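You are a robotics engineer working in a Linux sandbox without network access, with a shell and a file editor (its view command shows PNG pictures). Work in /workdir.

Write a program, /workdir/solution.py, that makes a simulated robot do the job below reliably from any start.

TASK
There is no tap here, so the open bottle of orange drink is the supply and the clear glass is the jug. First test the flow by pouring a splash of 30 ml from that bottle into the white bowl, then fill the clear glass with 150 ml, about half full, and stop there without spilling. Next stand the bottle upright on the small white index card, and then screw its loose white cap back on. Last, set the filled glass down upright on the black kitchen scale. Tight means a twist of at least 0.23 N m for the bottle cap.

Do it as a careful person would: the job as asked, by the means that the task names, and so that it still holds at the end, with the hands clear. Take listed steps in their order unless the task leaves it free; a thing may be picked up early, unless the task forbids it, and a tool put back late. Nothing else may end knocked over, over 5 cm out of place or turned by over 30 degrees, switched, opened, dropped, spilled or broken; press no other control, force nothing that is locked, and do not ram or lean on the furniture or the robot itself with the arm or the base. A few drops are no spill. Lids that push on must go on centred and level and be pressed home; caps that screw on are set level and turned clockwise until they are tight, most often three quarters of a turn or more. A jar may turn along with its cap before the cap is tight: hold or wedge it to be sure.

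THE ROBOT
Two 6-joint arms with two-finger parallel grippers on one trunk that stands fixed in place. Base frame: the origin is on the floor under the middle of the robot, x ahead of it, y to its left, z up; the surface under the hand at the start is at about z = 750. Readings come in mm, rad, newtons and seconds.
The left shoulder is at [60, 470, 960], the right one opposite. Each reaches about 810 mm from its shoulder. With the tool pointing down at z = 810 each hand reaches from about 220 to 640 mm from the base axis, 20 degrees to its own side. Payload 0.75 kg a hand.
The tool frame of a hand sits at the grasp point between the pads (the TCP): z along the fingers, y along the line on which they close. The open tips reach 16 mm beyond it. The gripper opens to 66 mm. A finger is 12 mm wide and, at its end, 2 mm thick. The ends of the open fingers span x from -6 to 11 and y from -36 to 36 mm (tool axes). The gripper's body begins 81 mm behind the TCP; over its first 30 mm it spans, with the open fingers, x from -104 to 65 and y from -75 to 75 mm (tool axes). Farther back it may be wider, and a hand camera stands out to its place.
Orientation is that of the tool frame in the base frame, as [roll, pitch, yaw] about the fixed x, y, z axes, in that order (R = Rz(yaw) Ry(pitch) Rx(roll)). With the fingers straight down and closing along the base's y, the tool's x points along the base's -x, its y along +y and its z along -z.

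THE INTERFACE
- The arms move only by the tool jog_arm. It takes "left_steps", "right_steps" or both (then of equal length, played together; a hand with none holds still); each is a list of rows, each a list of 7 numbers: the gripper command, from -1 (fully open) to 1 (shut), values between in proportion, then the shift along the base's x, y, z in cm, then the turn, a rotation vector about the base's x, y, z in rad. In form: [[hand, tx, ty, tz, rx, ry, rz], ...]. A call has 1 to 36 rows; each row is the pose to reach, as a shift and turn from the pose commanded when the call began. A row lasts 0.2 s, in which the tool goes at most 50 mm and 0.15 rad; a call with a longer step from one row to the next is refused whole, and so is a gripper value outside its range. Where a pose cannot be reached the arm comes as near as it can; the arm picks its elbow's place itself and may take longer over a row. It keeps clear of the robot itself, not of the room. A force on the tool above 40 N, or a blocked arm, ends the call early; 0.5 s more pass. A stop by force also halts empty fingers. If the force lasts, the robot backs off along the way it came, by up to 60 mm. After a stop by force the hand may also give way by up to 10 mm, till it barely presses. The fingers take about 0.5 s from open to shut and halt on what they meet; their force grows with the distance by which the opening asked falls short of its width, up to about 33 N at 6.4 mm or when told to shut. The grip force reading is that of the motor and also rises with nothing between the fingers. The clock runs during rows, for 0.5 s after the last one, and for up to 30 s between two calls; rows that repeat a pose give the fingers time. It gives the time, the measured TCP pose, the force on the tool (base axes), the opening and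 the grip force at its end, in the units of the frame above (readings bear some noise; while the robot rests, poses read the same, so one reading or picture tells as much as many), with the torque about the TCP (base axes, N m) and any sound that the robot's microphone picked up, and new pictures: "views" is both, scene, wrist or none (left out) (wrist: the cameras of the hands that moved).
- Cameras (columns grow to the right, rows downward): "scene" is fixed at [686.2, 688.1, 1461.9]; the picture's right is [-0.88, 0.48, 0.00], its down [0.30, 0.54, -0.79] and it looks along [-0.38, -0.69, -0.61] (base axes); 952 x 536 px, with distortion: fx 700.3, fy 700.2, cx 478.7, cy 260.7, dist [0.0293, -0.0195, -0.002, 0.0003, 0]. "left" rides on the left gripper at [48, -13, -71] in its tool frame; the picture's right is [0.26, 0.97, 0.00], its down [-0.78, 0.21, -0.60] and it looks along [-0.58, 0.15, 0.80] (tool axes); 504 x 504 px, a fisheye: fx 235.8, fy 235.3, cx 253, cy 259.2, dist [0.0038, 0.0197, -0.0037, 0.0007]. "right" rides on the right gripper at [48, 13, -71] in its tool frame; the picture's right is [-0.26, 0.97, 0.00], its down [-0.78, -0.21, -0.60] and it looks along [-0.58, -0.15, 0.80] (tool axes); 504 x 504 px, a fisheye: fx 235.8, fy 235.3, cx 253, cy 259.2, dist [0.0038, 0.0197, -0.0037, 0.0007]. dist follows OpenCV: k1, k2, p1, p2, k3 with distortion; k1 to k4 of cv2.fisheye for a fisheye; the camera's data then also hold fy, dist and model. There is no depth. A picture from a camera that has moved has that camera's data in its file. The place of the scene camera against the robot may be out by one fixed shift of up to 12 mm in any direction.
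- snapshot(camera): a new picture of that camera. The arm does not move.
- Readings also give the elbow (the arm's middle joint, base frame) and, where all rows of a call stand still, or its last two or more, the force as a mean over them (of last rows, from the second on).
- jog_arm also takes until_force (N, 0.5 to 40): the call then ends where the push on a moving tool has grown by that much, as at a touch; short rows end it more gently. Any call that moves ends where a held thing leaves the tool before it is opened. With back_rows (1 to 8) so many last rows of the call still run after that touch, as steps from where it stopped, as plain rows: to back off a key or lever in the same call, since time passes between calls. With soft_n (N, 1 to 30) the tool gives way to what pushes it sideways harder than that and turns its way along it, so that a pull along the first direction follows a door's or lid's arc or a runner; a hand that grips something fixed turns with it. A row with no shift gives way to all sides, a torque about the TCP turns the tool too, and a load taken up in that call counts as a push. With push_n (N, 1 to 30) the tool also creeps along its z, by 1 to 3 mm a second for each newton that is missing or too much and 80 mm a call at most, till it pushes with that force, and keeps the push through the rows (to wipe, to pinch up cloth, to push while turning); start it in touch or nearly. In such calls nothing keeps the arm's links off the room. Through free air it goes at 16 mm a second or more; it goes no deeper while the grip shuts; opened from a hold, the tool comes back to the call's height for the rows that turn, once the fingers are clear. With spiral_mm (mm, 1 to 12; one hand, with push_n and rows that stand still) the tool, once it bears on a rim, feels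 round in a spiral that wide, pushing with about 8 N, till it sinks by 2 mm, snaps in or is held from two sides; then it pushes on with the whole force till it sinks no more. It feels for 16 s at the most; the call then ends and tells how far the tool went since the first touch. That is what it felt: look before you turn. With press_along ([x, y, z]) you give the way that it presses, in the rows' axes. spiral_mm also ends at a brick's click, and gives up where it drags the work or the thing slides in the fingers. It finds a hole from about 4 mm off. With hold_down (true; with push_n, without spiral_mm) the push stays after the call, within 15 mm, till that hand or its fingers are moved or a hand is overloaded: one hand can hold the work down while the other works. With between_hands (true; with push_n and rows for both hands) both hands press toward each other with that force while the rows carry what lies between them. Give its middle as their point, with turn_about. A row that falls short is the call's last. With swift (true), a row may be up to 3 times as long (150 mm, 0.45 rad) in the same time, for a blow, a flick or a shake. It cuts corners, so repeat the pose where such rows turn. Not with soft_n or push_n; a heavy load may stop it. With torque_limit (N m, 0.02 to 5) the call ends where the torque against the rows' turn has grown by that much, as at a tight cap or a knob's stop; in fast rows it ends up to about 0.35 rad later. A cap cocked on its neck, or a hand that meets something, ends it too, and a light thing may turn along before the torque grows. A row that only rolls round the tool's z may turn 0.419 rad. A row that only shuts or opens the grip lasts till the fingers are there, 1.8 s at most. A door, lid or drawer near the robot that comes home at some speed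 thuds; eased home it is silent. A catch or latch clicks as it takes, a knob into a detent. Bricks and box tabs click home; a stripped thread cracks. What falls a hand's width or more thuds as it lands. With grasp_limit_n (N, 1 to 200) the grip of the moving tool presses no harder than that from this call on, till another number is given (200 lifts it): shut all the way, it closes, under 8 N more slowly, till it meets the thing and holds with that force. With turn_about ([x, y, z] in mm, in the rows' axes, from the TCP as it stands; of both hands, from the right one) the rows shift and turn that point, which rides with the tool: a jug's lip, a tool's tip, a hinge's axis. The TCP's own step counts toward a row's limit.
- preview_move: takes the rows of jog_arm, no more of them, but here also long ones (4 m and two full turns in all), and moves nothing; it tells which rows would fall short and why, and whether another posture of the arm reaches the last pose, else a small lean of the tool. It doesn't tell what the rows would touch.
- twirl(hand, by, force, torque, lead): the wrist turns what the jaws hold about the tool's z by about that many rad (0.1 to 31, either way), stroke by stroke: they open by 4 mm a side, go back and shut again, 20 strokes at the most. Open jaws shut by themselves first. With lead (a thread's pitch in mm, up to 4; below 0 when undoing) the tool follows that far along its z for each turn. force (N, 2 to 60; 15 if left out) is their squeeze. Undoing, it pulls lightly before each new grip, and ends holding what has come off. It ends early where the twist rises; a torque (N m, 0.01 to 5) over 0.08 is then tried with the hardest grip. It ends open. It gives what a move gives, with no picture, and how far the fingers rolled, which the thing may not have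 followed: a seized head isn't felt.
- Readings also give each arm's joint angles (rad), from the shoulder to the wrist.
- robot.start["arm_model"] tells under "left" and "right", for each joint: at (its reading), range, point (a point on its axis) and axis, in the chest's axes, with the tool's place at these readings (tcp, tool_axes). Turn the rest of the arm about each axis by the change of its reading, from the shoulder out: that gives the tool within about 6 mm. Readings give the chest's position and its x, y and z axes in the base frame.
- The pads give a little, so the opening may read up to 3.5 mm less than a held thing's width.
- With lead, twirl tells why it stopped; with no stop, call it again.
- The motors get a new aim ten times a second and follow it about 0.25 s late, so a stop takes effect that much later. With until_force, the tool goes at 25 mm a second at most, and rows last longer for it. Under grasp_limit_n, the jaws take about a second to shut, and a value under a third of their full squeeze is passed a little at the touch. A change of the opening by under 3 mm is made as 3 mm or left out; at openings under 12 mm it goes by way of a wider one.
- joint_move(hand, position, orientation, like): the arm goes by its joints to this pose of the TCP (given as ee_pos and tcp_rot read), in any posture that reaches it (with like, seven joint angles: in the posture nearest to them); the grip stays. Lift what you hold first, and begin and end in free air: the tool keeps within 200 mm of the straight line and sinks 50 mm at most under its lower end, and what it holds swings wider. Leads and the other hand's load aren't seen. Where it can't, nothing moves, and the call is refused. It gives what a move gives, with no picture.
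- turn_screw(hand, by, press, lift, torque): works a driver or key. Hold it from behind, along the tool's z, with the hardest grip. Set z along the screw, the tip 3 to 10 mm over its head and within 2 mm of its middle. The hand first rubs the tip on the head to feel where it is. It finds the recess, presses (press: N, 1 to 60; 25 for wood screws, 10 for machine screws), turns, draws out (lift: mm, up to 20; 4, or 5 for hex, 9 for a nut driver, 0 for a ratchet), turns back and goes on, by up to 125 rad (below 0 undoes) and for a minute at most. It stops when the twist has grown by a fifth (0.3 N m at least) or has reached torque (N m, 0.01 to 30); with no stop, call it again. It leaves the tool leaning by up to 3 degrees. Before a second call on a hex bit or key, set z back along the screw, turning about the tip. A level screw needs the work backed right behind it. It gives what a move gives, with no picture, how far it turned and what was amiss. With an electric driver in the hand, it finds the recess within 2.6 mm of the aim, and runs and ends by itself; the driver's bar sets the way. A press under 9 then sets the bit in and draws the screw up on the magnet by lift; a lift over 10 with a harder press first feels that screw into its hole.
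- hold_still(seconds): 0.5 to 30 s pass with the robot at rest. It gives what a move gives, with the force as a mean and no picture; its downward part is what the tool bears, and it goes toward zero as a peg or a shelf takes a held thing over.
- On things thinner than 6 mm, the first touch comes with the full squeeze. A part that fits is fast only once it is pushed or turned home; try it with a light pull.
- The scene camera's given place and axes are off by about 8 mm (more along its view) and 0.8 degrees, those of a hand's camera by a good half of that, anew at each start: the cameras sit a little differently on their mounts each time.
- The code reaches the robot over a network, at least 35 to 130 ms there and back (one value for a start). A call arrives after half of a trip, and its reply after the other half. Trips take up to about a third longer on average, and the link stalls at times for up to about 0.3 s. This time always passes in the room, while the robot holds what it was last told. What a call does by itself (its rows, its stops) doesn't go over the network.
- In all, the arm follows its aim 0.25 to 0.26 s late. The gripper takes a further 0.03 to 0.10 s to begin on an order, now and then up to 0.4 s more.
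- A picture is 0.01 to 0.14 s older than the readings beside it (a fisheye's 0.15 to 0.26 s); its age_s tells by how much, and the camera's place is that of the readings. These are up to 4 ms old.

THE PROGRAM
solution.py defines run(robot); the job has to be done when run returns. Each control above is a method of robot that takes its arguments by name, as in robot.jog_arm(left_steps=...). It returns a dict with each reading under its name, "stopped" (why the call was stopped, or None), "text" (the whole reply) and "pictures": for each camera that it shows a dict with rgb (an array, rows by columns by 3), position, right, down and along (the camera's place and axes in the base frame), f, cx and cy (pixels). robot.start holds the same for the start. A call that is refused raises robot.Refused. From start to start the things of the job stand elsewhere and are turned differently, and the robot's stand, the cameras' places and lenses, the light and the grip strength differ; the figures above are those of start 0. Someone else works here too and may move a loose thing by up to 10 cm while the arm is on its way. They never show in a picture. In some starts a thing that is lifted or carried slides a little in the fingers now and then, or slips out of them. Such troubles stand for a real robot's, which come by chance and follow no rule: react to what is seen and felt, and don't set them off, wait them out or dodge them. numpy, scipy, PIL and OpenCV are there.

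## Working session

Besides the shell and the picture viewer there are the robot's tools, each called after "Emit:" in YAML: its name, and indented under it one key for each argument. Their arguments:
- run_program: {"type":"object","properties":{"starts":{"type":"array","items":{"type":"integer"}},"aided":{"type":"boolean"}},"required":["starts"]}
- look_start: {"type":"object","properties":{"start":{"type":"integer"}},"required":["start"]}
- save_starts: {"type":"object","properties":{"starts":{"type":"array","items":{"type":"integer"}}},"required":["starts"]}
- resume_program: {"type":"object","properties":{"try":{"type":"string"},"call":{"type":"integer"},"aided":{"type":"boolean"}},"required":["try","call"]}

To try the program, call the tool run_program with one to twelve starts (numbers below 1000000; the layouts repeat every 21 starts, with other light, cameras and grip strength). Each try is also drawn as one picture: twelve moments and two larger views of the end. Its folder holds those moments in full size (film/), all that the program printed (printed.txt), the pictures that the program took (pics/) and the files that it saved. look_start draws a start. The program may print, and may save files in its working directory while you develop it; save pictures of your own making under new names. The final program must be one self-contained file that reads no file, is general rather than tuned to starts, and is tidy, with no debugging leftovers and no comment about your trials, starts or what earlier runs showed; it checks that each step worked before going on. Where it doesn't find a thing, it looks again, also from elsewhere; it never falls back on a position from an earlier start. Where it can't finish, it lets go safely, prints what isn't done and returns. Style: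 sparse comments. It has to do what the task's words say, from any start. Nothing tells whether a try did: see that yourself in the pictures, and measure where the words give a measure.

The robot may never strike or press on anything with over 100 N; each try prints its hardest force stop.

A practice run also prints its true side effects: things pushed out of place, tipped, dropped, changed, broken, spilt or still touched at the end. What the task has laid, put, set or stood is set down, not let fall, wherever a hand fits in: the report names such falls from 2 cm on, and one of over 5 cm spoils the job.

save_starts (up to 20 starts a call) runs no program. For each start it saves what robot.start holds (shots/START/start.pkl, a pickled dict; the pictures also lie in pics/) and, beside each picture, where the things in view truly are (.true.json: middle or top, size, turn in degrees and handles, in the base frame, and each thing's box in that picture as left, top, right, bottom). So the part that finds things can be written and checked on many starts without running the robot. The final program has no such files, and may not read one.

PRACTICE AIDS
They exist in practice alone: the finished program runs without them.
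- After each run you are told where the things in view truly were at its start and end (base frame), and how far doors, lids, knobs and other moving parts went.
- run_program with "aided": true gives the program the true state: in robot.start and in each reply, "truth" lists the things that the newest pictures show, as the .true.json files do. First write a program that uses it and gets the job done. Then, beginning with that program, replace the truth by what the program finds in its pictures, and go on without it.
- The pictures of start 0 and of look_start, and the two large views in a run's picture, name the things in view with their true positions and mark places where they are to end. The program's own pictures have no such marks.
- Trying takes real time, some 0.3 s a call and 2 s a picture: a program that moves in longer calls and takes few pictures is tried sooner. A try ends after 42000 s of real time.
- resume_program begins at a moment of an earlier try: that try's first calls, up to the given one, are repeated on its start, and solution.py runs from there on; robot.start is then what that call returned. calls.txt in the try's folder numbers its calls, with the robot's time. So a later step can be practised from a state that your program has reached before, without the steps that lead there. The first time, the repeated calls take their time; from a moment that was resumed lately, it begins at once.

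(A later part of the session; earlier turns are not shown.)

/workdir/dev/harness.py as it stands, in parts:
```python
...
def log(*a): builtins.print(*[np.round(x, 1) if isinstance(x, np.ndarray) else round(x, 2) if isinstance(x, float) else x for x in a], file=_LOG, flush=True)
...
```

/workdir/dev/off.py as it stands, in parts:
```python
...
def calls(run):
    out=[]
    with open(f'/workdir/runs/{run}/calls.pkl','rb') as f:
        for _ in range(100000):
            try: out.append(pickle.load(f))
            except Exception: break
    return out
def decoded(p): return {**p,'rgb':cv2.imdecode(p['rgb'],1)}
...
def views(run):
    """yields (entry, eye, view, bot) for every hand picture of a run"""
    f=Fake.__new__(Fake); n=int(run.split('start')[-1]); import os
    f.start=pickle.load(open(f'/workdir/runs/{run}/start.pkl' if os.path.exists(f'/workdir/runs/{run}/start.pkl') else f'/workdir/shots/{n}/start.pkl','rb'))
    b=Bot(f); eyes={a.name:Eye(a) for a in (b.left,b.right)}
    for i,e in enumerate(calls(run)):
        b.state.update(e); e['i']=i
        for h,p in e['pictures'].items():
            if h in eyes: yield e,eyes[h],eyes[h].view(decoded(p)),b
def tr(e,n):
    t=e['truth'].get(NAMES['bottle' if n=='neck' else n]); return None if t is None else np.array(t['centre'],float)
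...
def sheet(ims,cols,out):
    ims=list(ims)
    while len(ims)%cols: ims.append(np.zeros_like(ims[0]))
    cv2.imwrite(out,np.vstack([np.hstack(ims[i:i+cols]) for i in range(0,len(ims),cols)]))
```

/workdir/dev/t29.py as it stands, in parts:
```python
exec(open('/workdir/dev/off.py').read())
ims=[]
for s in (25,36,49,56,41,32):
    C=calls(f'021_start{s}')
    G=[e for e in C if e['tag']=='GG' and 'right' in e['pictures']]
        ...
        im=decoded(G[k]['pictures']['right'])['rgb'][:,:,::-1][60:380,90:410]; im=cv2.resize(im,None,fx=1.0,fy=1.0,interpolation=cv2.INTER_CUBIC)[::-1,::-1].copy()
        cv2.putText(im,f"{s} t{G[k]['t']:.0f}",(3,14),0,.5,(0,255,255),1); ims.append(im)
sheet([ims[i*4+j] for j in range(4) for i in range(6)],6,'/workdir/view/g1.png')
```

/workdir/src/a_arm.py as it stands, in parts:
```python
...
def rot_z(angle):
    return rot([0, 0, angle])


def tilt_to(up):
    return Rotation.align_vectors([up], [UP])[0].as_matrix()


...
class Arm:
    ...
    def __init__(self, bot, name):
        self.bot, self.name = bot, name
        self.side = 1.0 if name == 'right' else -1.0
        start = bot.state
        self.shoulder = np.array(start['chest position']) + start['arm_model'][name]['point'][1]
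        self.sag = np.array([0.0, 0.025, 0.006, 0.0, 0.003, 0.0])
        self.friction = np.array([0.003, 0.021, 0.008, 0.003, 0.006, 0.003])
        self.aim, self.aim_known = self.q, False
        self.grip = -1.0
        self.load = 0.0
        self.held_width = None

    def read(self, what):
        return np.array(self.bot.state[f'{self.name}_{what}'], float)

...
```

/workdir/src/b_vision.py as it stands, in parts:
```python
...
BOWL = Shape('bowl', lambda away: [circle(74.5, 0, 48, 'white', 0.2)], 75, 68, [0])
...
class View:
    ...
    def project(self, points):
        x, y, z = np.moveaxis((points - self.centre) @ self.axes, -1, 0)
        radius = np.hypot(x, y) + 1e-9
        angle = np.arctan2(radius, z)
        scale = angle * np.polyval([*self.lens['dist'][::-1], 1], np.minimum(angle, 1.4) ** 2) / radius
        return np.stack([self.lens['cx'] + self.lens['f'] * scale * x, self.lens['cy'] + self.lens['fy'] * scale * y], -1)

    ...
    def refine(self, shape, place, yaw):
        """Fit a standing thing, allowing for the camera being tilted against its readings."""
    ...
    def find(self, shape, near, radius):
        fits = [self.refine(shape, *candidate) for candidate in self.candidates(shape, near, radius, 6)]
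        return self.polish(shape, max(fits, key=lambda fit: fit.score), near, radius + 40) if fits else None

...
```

View /workdir/view/g1.png

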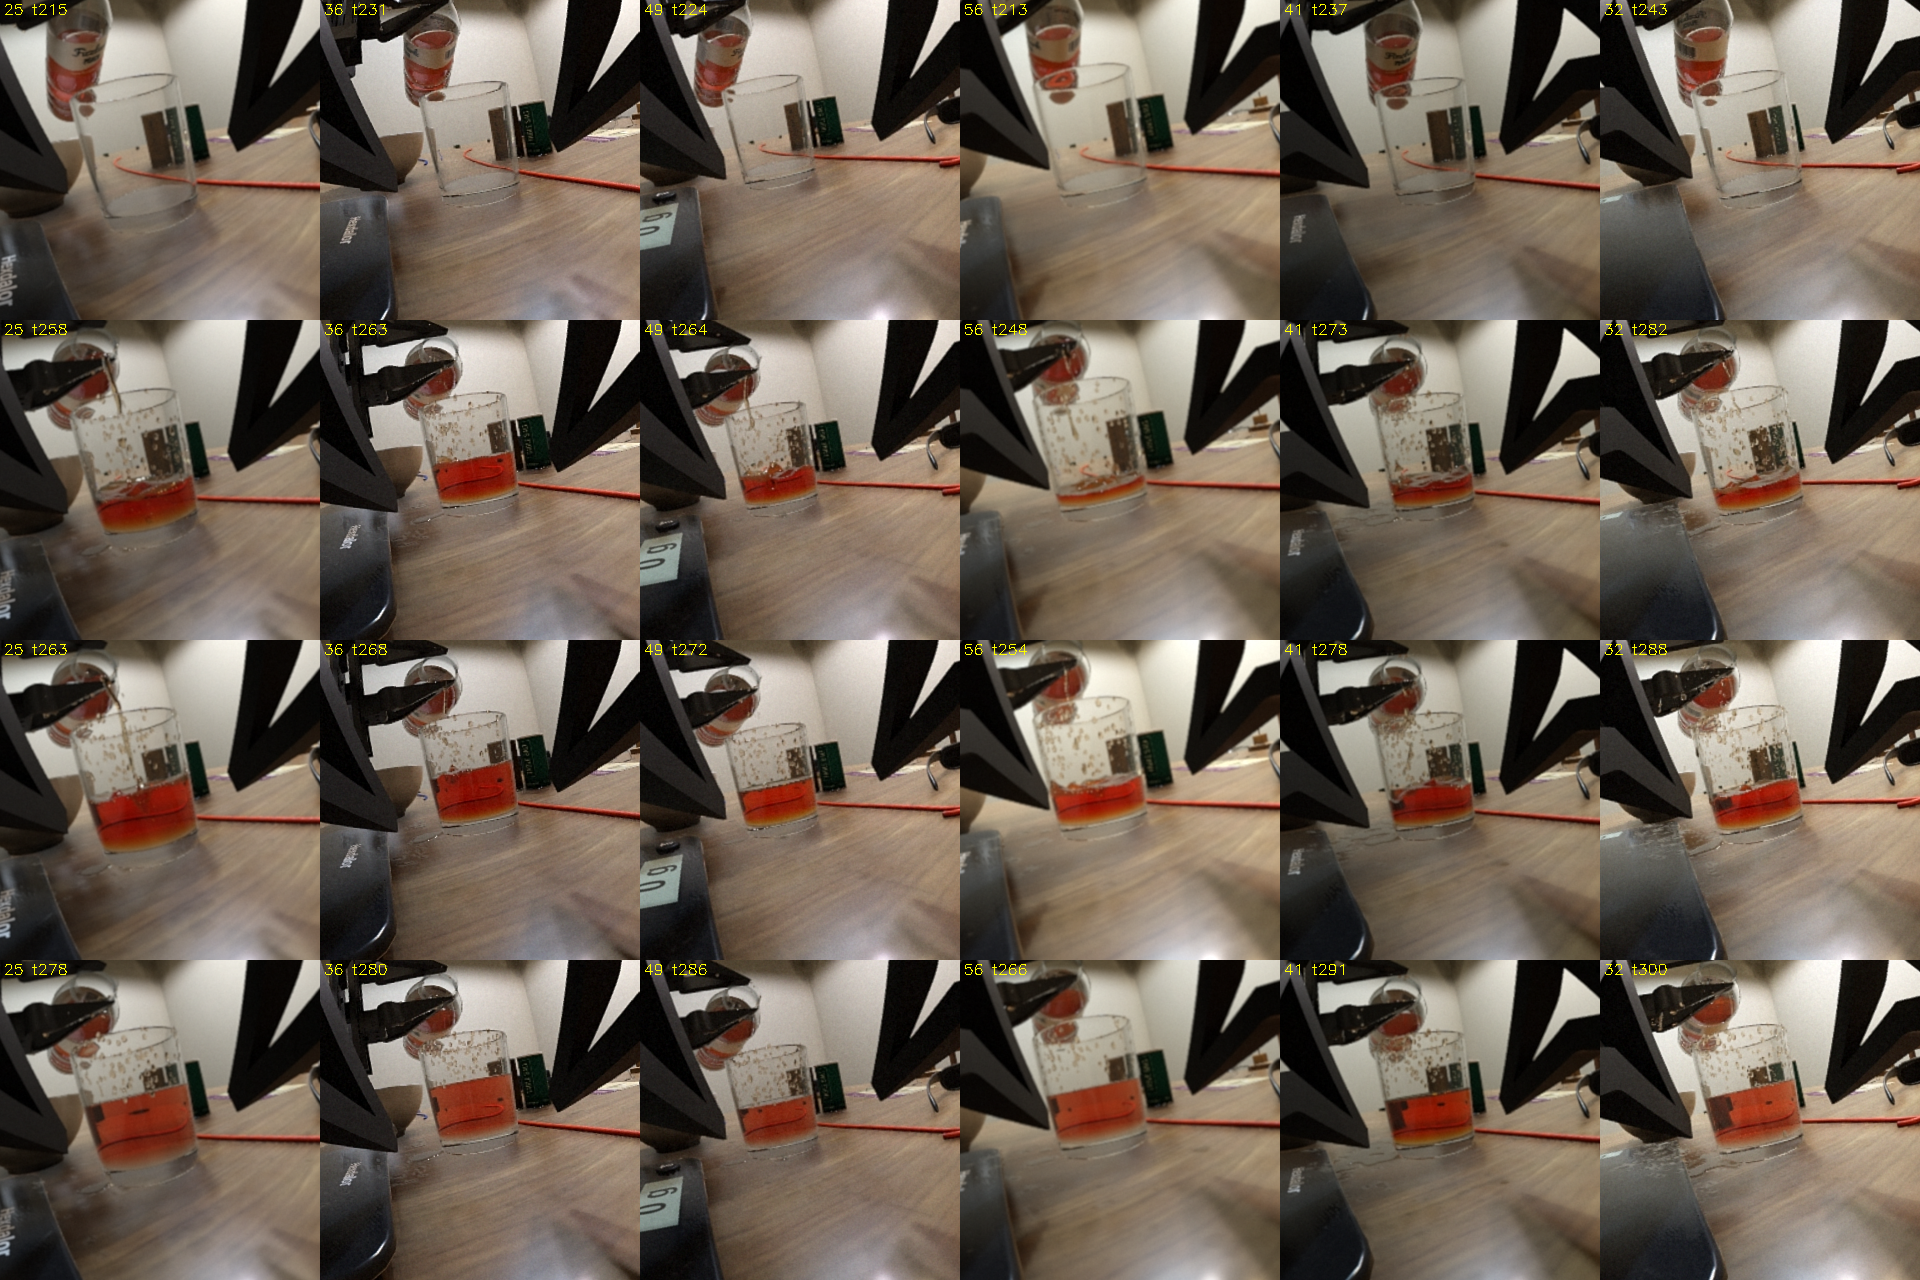

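```bash
cd /workdir
cat > dev/t30.py <<'EOF'
exec(open('/workdir/dev/off.py').read())
ims=[]
for s in (25,36,49,56,41,32):
    C=calls(f'021_start{s}')
    P=[e for e in C if e['tag']=='poured']
    for e,n in zip(P,('bowl','glass')):
        p=decoded(e['pictures']['scene']); X=tr(e,n)-np.array(p['position']); A=np.array([p['right'],p['down'],p['along']]); x=A@X
        u,v=p['cx']+p['f']*x[0]/x[2],p['cy']+p['f']*x[1]/x[2]; k=2.2
        im=cv2.warpAffine(p['rgb'][:,:,::-1],np.array([[k,0,160-k*u],[0,k,160-k*v]]),(320,320),flags=cv2.INTER_CUBIC)
        cv2.putText(im,f"{s} {n}",(3,14),0,.5,(0,255,255),1); ims.append(im)
sheet(ims[::2]+ims[1::2],6,'/workdir/view/g2.png')
EOF
python3 dev/t30.py
cat > dev/t31.py <<'EOF'
exec(open('/workdir/dev/off.py').read())
ims=[]
for s,a in ((25,17),(41,19)):
    C=calls(f'021_start{s}')
    G=[e for e in C if e['tag']=='GG' and 'right' in e['pictures']]
    for k in range(len(G)-a-2,len(G)-a+8):
        im=decoded(G[k]['pictures']['right'])['rgb'][:,:,::-1][::-1,::-1][124:364,120:310]; im=cv2.resize(im,None,fx=2,fy=2,interpolation=cv2.INTER_CUBIC)
        im=(255*(im/255)**0.7).astype(np.uint8)
        cv2.putText(im,f"{s} t{G[k]['t']:.0f}",(3,14),0,.5,(0,255,255),1); ims.append(im)
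sheet(ims[:10:2]+ims[10::2],5,'/workdir/view/g3.png')
EOF
python3 dev/t31.py; grep -n "SKEW\|skew" old/src_020/c_pour.py
```

```text
(no output)
```

View /workdir/view/g2.png

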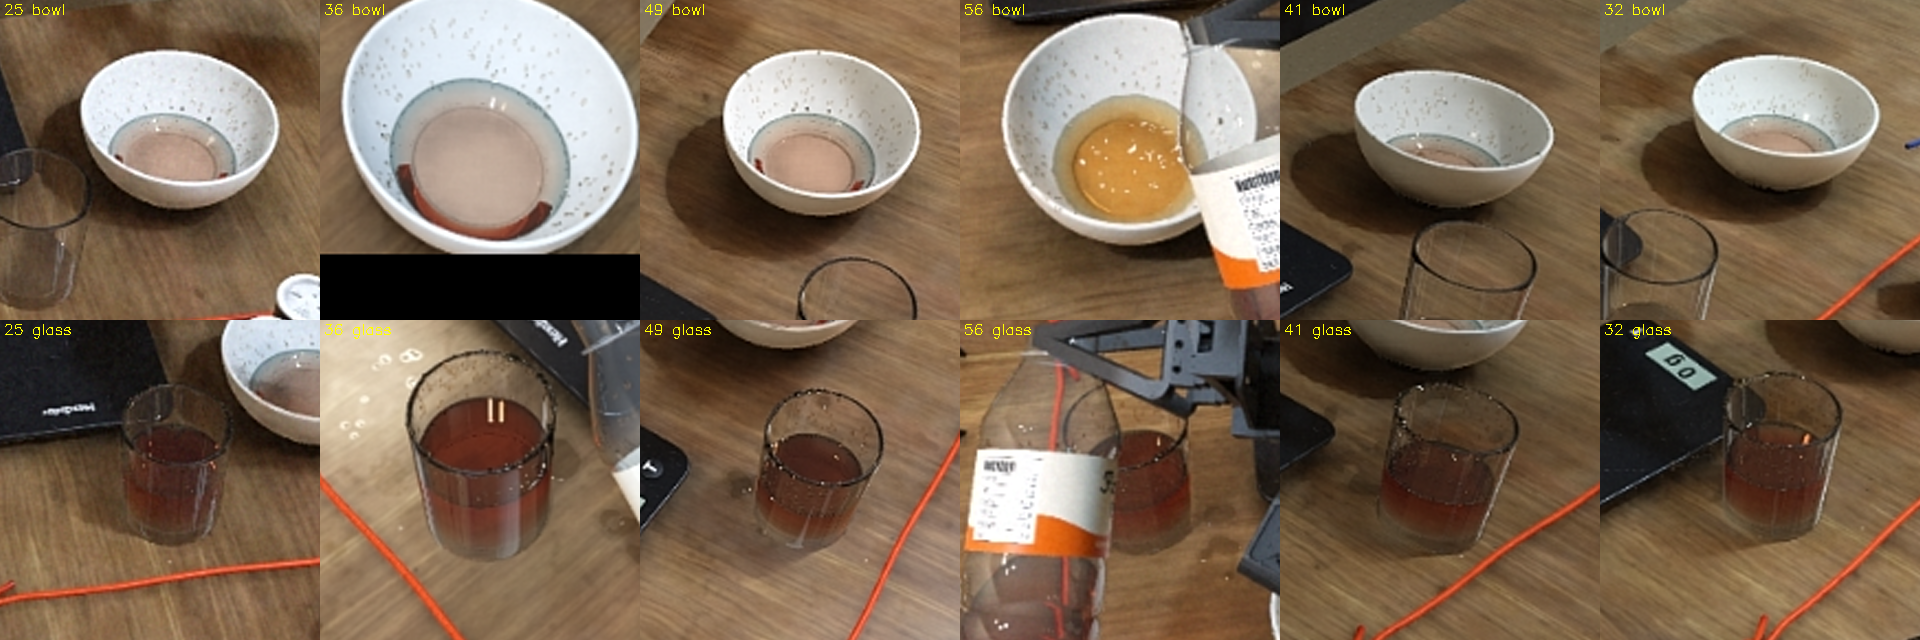

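View /workdir/view/g3.png

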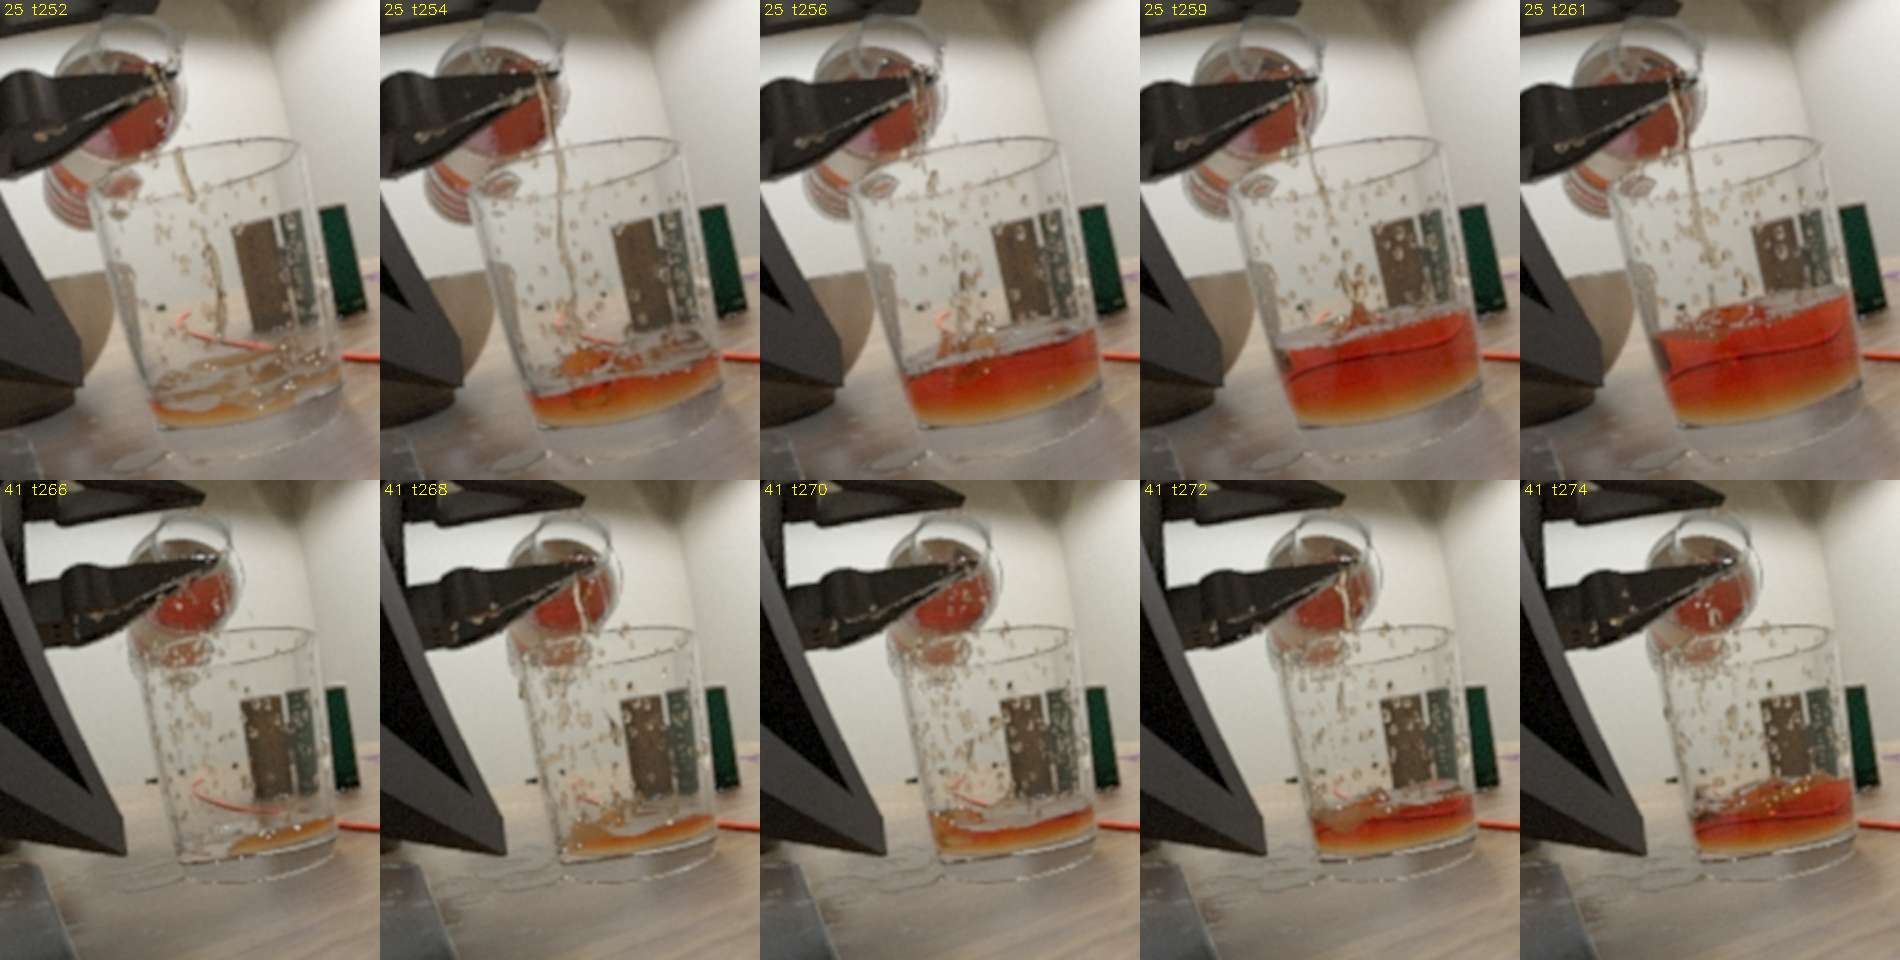

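```bash
cd /workdir; sed -n 1,32p old/src_020/c_pour.py | grep -n "rot\|level\|PITCH" ; cat > dev/t32.py <<'EOF'
exec(open('/workdir/dev/off.py').read())
import re,os
def gauges(run,k='B'):
    out=[]
    for l in open(f'/workdir/runs/{run}/log.txt'):
        m=re.match(r'\s+gauge '+k+r' (\d+) (\S+) ml (\S+) tilt (\S+) (\S+) unseen (\d+) place \[(.*)\]',l)
        if m: out.append(dict(n=int(m[1]),t=float(m[2]),ml=float(m[3]),tilt=float(m[4]),true=float(m[5]),place=np.array(m[7].split(),float)))
    return out
def prof(r): return np.interp(r,[0,36,42.5,50,58,66,71,73],[-61,-61,-55,-47.5,-37,-21,-7,0])
def bowlviews(run):
    G={g['n']-1:g for g in gauges(run)}; out=[]; last=None
    for e,eye,v,b in views(run):
        if eye.arm.name=='left' and e['i'] in G:
            g=G[e['i']]; last=v.find(BOWL,g['place'],25) if last is None else last
            s=v.refine(BOWL,v.tcp+tilt_to(last.up)@(last.level-v.tcp),0.); out.append((g,v,s,last))
    return out
if __name__=='__main__':
    ims=[]; D={}
    for s,a in ((25,126),(49,113.5),(56,120.5),(36,133.5),(41,145.5),(32,139.5)):
        B=D[s]=bowlviews(f'021_start{s}'); row=[b for b in B if b[0]['t']>a]; row=row[:1]+row[2:8]+row[-1:]
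        for g,v,seen,first in row:
            u,w=np.meshgrid(np.arange(-78,78,0.66),np.arange(-78,78,0.66)); r=np.hypot(u,w); yaw=np.arctan2(*(seen.place-v.centre)[1::-1])
            pts=seen.place+np.stack([-w,-u,prof(r)],-1)@(tilt_to(first.up)@rot_z(yaw)).T
            uv=v.project(pts).astype(np.float32); im=cv2.remap(v.lens['rgb'][:,:,::-1],uv[...,0],uv[...,1],cv2.INTER_CUBIC)
            cv2.putText(im,f"{s} t{g['t']:.0f} {g['ml']:.0f} sc{seen.score:.2f}",(3,14),0,.5,(0,255,255),1); ims.append(im)
    sheet(ims,8,'/workdir/view/b1.png'); pickle.dump({s:[(g,v.__dict__,tuple(a),tuple(b)) for g,v,a,b in B] for s,B in D.items()},open('/workdir/tmp/bowl021.pkl','wb'))
EOF
time python3 dev/t32.py
```

```text
23:        level = tool(self.yaw, 0.06, np.pi)
24:        R = tilt_to(self.up) @ rot(axis * tilt) @ tilt_to(level @ hold.axis).T @ level
real	0m45.508s
user	0m41.590s
sys	0m3.812s
```

View /workdir/view/b1.png

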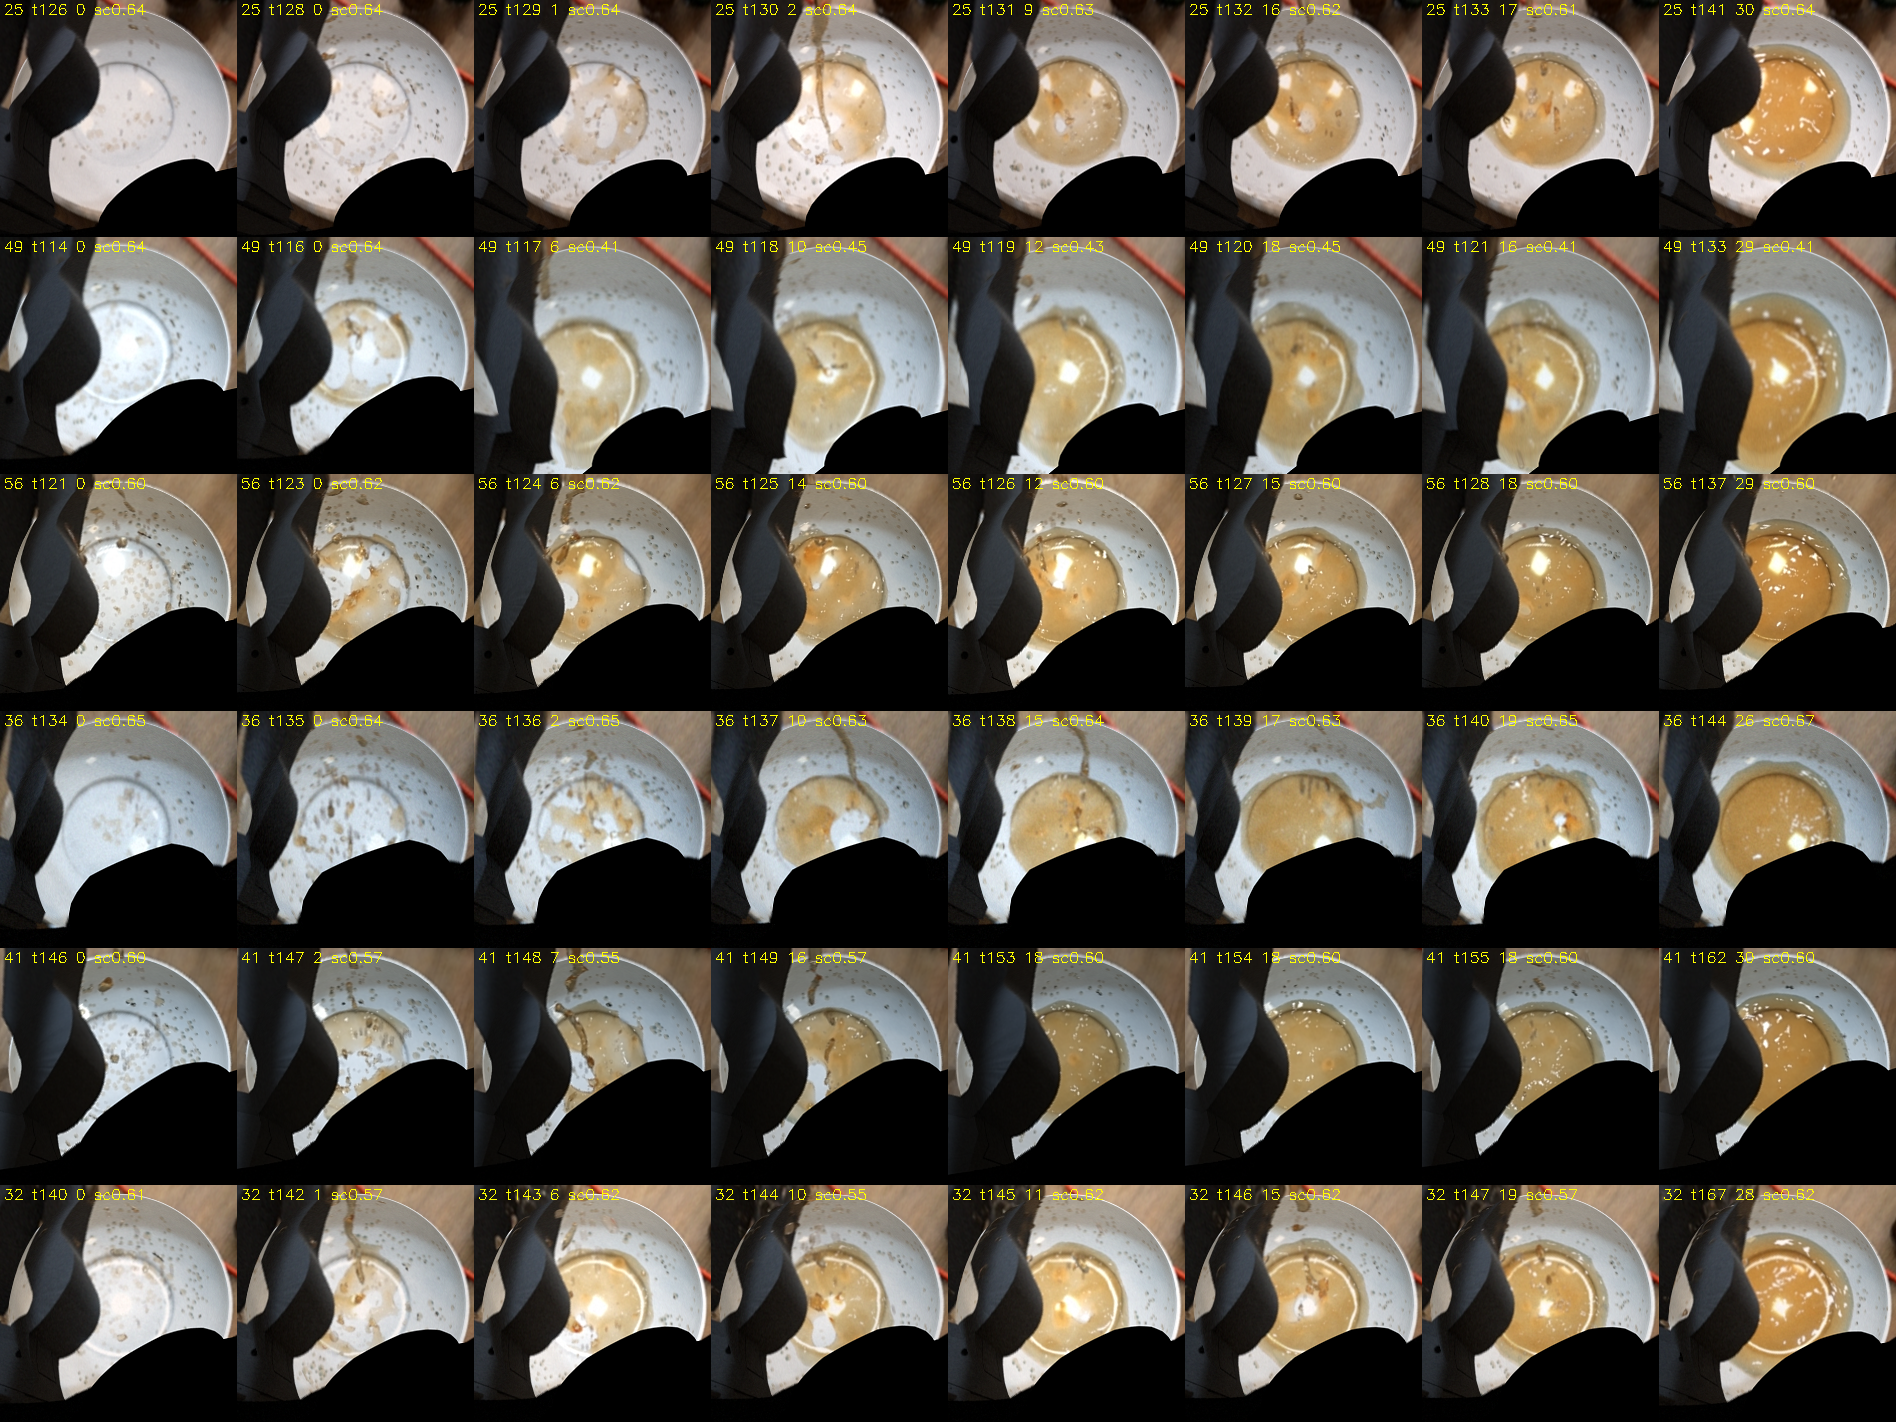

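```bash
cd /workdir; for s in 36 43 45; do echo "== $s"; grep -v "gauge\|File\|\^\|^    " runs/021_start$s/log.txt | cut -c1-135 | sed 's/  */ /g' > tmp/l$s.txt; done; sed -n 5,22p tmp/l36.txt; echo ...; tail -24 tmp/l36.txt; echo == 43; tail -16 tmp/l43.txt; echo == 45; tail -12 tmp/l45.txt
```

```text
== 36
== 43
== 45
 find take_bottle bottle 0.8 [517.9 15.7 939.6] up [-0.1 0.4] d 2.05
 find take_bottle bottle 0.81 [518.5 15.8 938.2] up [-1.4 2.7] d 0.63
set_opening[0] 27.4 l [509.6 18.9 940.8] F [9, -15, -4] Tz -0.12 g 36.4 bottle[510,11,852]y-90t0
 held take_bottle bottle 0.72 at [-2.3 0.3 9.4] axis [57.1 -1.6 -4.7]
pick_up[42] 29.9 l [509.7 19.8 982.1] F [0, 1, -14] Tz 0.03 g 34.6 bottle[511,14,889]y-92t1
 held take_bottle bottle 0.82 at [-6.3 0.7 8.8] axis [57. 0. -6.1]
hoist[1060] 33.0 l [ 509.1 21.6 1060.2] F [0, -1, -14] Tz 0.07 g 34.6 bottle[511,15,967]y-92t1
 held hoist_bottle bottle 0.79 at [-6.4 0.6 9. ] axis [56.9 1.4 -6.2]
 held weigh bottle 0.79 at [-6.4 0.6 9.1] axis [56.9 1.4 -6.2]
lower[928] True 52.2 l [307.3 123.7 963.9] F [1, 1, 4] Tz -0.06 g 34.6 bottle[307,117,871]y-103t2
set_opening[46] 53.6 l [306.8 122.6 965.5] F [0, 2, 1] Tz 0.0 g 45.8 bottle[307,120,870]y-104t0
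 held weigh bottle 0.72 at [-8.6 -5. 6.9] axis [57.1 -0.6 -4.5]
set_opening[0] 68.0 l [307. 129.9 958.8] F [1, -9, -5] Tz -0.11 g 37.1 bottle[308,120,870]y-105t0
STOP 70.1 weigh stopped in row 6 (left hand): the held thing left the tool; the commanded pose is now the measured one
set_opening[66] 71.9 l [306.8 129.1 994.4] F [1, 3, 0] Tz 0.04 g 65.8 bottle[311,127,870]y-103t0
 find weigh bottle 0.78 [319.8 132.7 958.1] up [0.2 1.5] d 7.11
set_opening[0] 78.1 l [311. 135.2 960.2] F [-4, 10, 4] Tz -0.03 g 35.7 bottle[311,126,870]y-103t0
pick_up[42] 80.4 l [ 312.7 134.6 1002.1] F [-1, 1, -20] Tz 0.01 g 34.6 bottle[314,127,910]y-103t1
...
set_opening[44] 370.4 l [509.4 19.4 944.8] F [-1, 0, 2] Tz -0.02 g 44.4 bottle[510,18,853]y-93t1
set_opening[66] 371.9 l [509.4 19.4 944.8] F [0, 1, 3] Tz -0.04 g 66.1 bottle[510,20,852]y-93t0
 find pour bottle 0.58 [558. 7.6 922.8] up [ 2.9 -1.6] d 40.34
bottle[510,20,852]y-93t0 cap[380,-40,757]y-90t0 card[480,-100,751]y-90t0 bowl[416,350,784]y176t0 glass[506,189,796]y76t0 scale[315,120,
 find survey card 0.7 [699.7 321.8 755.6] up [-0.5 0.7] d 284.94
 find survey cap 0.65 [197.4 102.6 759.9] up [-3.4 -1.6] d 265.19
 find survey card 0.94 [468.6 -99.2 756.9] up [ 0.1 -2.4] d 34.43
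 find survey cap 0.99 [366.1 -40.4 774.5] up [-0.8 -2.8] d 83.86
 find stand_bottle card 0.95 [ 477.1 -107.2 752. ] up [ 1.2 -1.4] d 11.7
 find take_bottle bottle 0.72 [512.7 12. 930.9] up [-0.4 -3.3] d 45.58
 find take_bottle bottle 0.57 [548.4 18.4 934.5] up [ 4.8 -2.3] d 36.35
 find take_bottle bottle 0.64 [514.6 11.1 937.7] up [ 0.8 -1.8] d 34.65
 find take_bottle bottle 0.65 [513.3 10.1 935.8] up [ 1.8 -2.7] d 1.63
 find take_bottle bottle 0.52 [540.9 26.5 932.4] up [4.5 0.8] d 32.12
 find survey bottle 0.77 [521.3 26. 930.7] up [ 1.4 -3.2] d 133.61
 find take_bottle bottle 0.66 [509. 13. 943.6] up [3.3 0.5] d 17.94
 find take_bottle bottle 0.51 [495.7 -4.2 927.9] up [ 0.8 -1.1] d 21.76
 find survey bottle 0.76 [518.9 23. 933.1] up [ 1.1 -3. ] d 129.74
 find take_bottle bottle 0.64 [508.8 12.9 945. ] up [3.6 0.9] d 14.3
 find take_bottle bottle 0.51 [496.4 -4. 928.6] up [ 0.9 -1.1] d 20.91
 find survey bottle 0.77 [521.1 23.2 931. ] up [ 1.5 -3.3] d 131.26
<run_path>.Trouble: the bottle could not be approached

real minutes 135.64
== 43
set_opening[0] 93.0 l [319.3 60.3 957.1] F [3, -1, 6] Tz -0.02 g 36.2 bottle[322,51,870]y73t0
pick_up[42] 95.3 l [318.9 59.6 997. ] F [0, 1, -18] Tz 0.05 g 34.6 bottle[321,52,907]y74t1
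 held weigh bottle 0.73 at [-4.8 0.1 10.6] axis [57.3 -0.2 -2. ]
 find pour bowl 0.26 [476.3 212.4 820.1] up [-1.4 0.9] d 119.72
 find pour bowl 0.37 [489.9 342. 807.5] up [ 6.7 -1.1] d 129.44
 find pour bowl 0.77 [384.7 314.5 817.3] up [ 0.2 -0.7] d 77.94
 find pour bowl 0.54 [385.6 312.6 818.7] up [-0. -0.1] d 2.19
 find pour bowl 0.29 [494.7 266.4 810.8] up [ 3.7 -1.4] d 117.19
 find pour bowl 0.34 [482.6 363.1 808.3] up [ 5.6 -1.2] d 122.09
 find pour bowl 0.41 [418.8 274.1 814.7] up [1.9 1.7] d 100.3
 find pour bowl 0.38 [546.2 171.4 820.3] up [-1.4 -0. ] d 150.14
 find pour bowl 0.46 [585.2 371.2 822.9] up [-2.6 2. ] d 136.8
MES))
<run_path>.Trouble: the bowl was not found

real minutes 55.47
== 45
set_opening[0] 69.5 l [357.3 125.1 954.8] F [1, 3, 6] Tz -0.03 g 37.4 bottle[360,110,870]y-10t0
pick_up[42] 71.9 l [357.4 124.3 997.1] F [0, 1, -17] Tz 0.0 g 34.6 bottle[361,111,909]y-10t1
 held weigh bottle 0.74 at [-3.8 0.4 10.7] axis [57.3 -0.1 -0.3]
 find pour bowl 0.28 [484.1 391.8 814. ] up [1. 0.2] d 128.78
SHORT pour row 2 (row 2: the arm would meet the robot's body; short by 19.0 mm and 0.017 rad)
SHORT pour row 3 (row 3: the arm would meet the robot's body; short by 9.0 mm and 0.0 rad)
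SHORT pour row 7 (row 7: the arm would meet the robot's body; short by 9.0 mm and 0.0 rad)
SHORT pour row 1 (row 1: the arm would meet the robot's body; short by 22.0 mm and 0.087 rad)
 Rr.park(); j.pour(); log(told(*NAMES))
<run_path>.Trouble: the left arm was stopped: row 1 (row 1: the arm would meet the robot's body; short by 22.0 mm and 0.087 rad)

real minutes 2.66
```

```bash
cd /workdir; cat > dev/t33.py <<'EOF'
exec(open('/workdir/dev/off.py').read())
ims=[]
def add(run,pick):
    L=[(e,v) for e,eye,v,b in views(run) if pick(e,eye)]
    return L
def put(e,v,s):
    im=v.lens['rgb'][:,:,::-1].copy(); im[v.clear==0]=im[v.clear==0]//2+np.uint8([40,0,0]); im=cv2.resize(im,(378,378),interpolation=cv2.INTER_AREA); cv2.putText(im,f"{s} {e['tag']} #{e['i']}",(3,14),0,.5,(0,255,255),1); ims.append(im)
L=add('021_start43',lambda e,eye:e['tag']=='pour' and eye.arm.name=='left')
for e,v in L[:4]+L[-5:-4]: put(e,v,43)
L=add('021_start45',lambda e,eye:e['tag']=='pour' and eye.arm.name=='left')
for e,v in L[:1]: put(e,v,45)
L=add('021_start36',lambda e,eye:e['i']>420 and e['tag']=='take_bottle')
for e,v in L[:4]: put(e,v,36)
sheet(ims,5,'/workdir/view/f1.png')
EOF
python3 dev/t33.py; sed -n 23,27p tmp/l36.txt;  grep -c . tmp/l36.txt; grep held tmp/l36.txt | sed -n 5,14p
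```

```text
 held weigh bottle 0.67 at [-3.7 0.1 9.1] axis [57.3 1.1 -1.9]
 find pour bowl 0.31 [528.9 280.9 823.8] up [-3.4 0.9] d 139.66
 find pour bowl 0.7 [415.3 354.7 821.3] up [-1.7 1.2] d 77.05
 find pour bowl 0.6 [422.1 350.3 818. ] up [ 0. -0.] d 8.13
 find pour bowl 0.59 [421.4 350.1 818.1] up [-0. -0.] d 0.73
80
 held weigh bottle 0.72 at [-8.6 -5. 6.9] axis [57.1 -0.6 -4.5]
STOP 70.1 weigh stopped in row 6 (left hand): the held thing left the tool; the commanded pose is now the measured one
 held weigh bottle 0.67 at [-3.7 0.1 9.1] axis [57.3 1.1 -1.9]
 held weigh bottle 0.68 at [-10.4 2.2 10.1] axis [ 55.9 -12.2 -3.4]
 held weigh bottle 0.8 at [-10.5 6.9 7.1] axis [56.5 -8.7 -3.4]
STOP 190.1 weigh stopped in row 7 (left hand): the held thing left the tool; the commanded pose is now the measured one
 held weigh bottle 0.72 at [-2.2 -0. 8.4] axis [57.3 0.7 -1.2]
 held weigh bottle 0.69 at [-7.2 1.7 10.9] axis [57.2 -0.8 -2.4]
 held weigh bottle 0.68 at [-6.2 -3.3 9. ] axis [57.2 -2.9 0.4]
STOP 334.5 weigh stopped in row 5 (left hand): the held thing left the tool; the commanded pose is now the measured one
```

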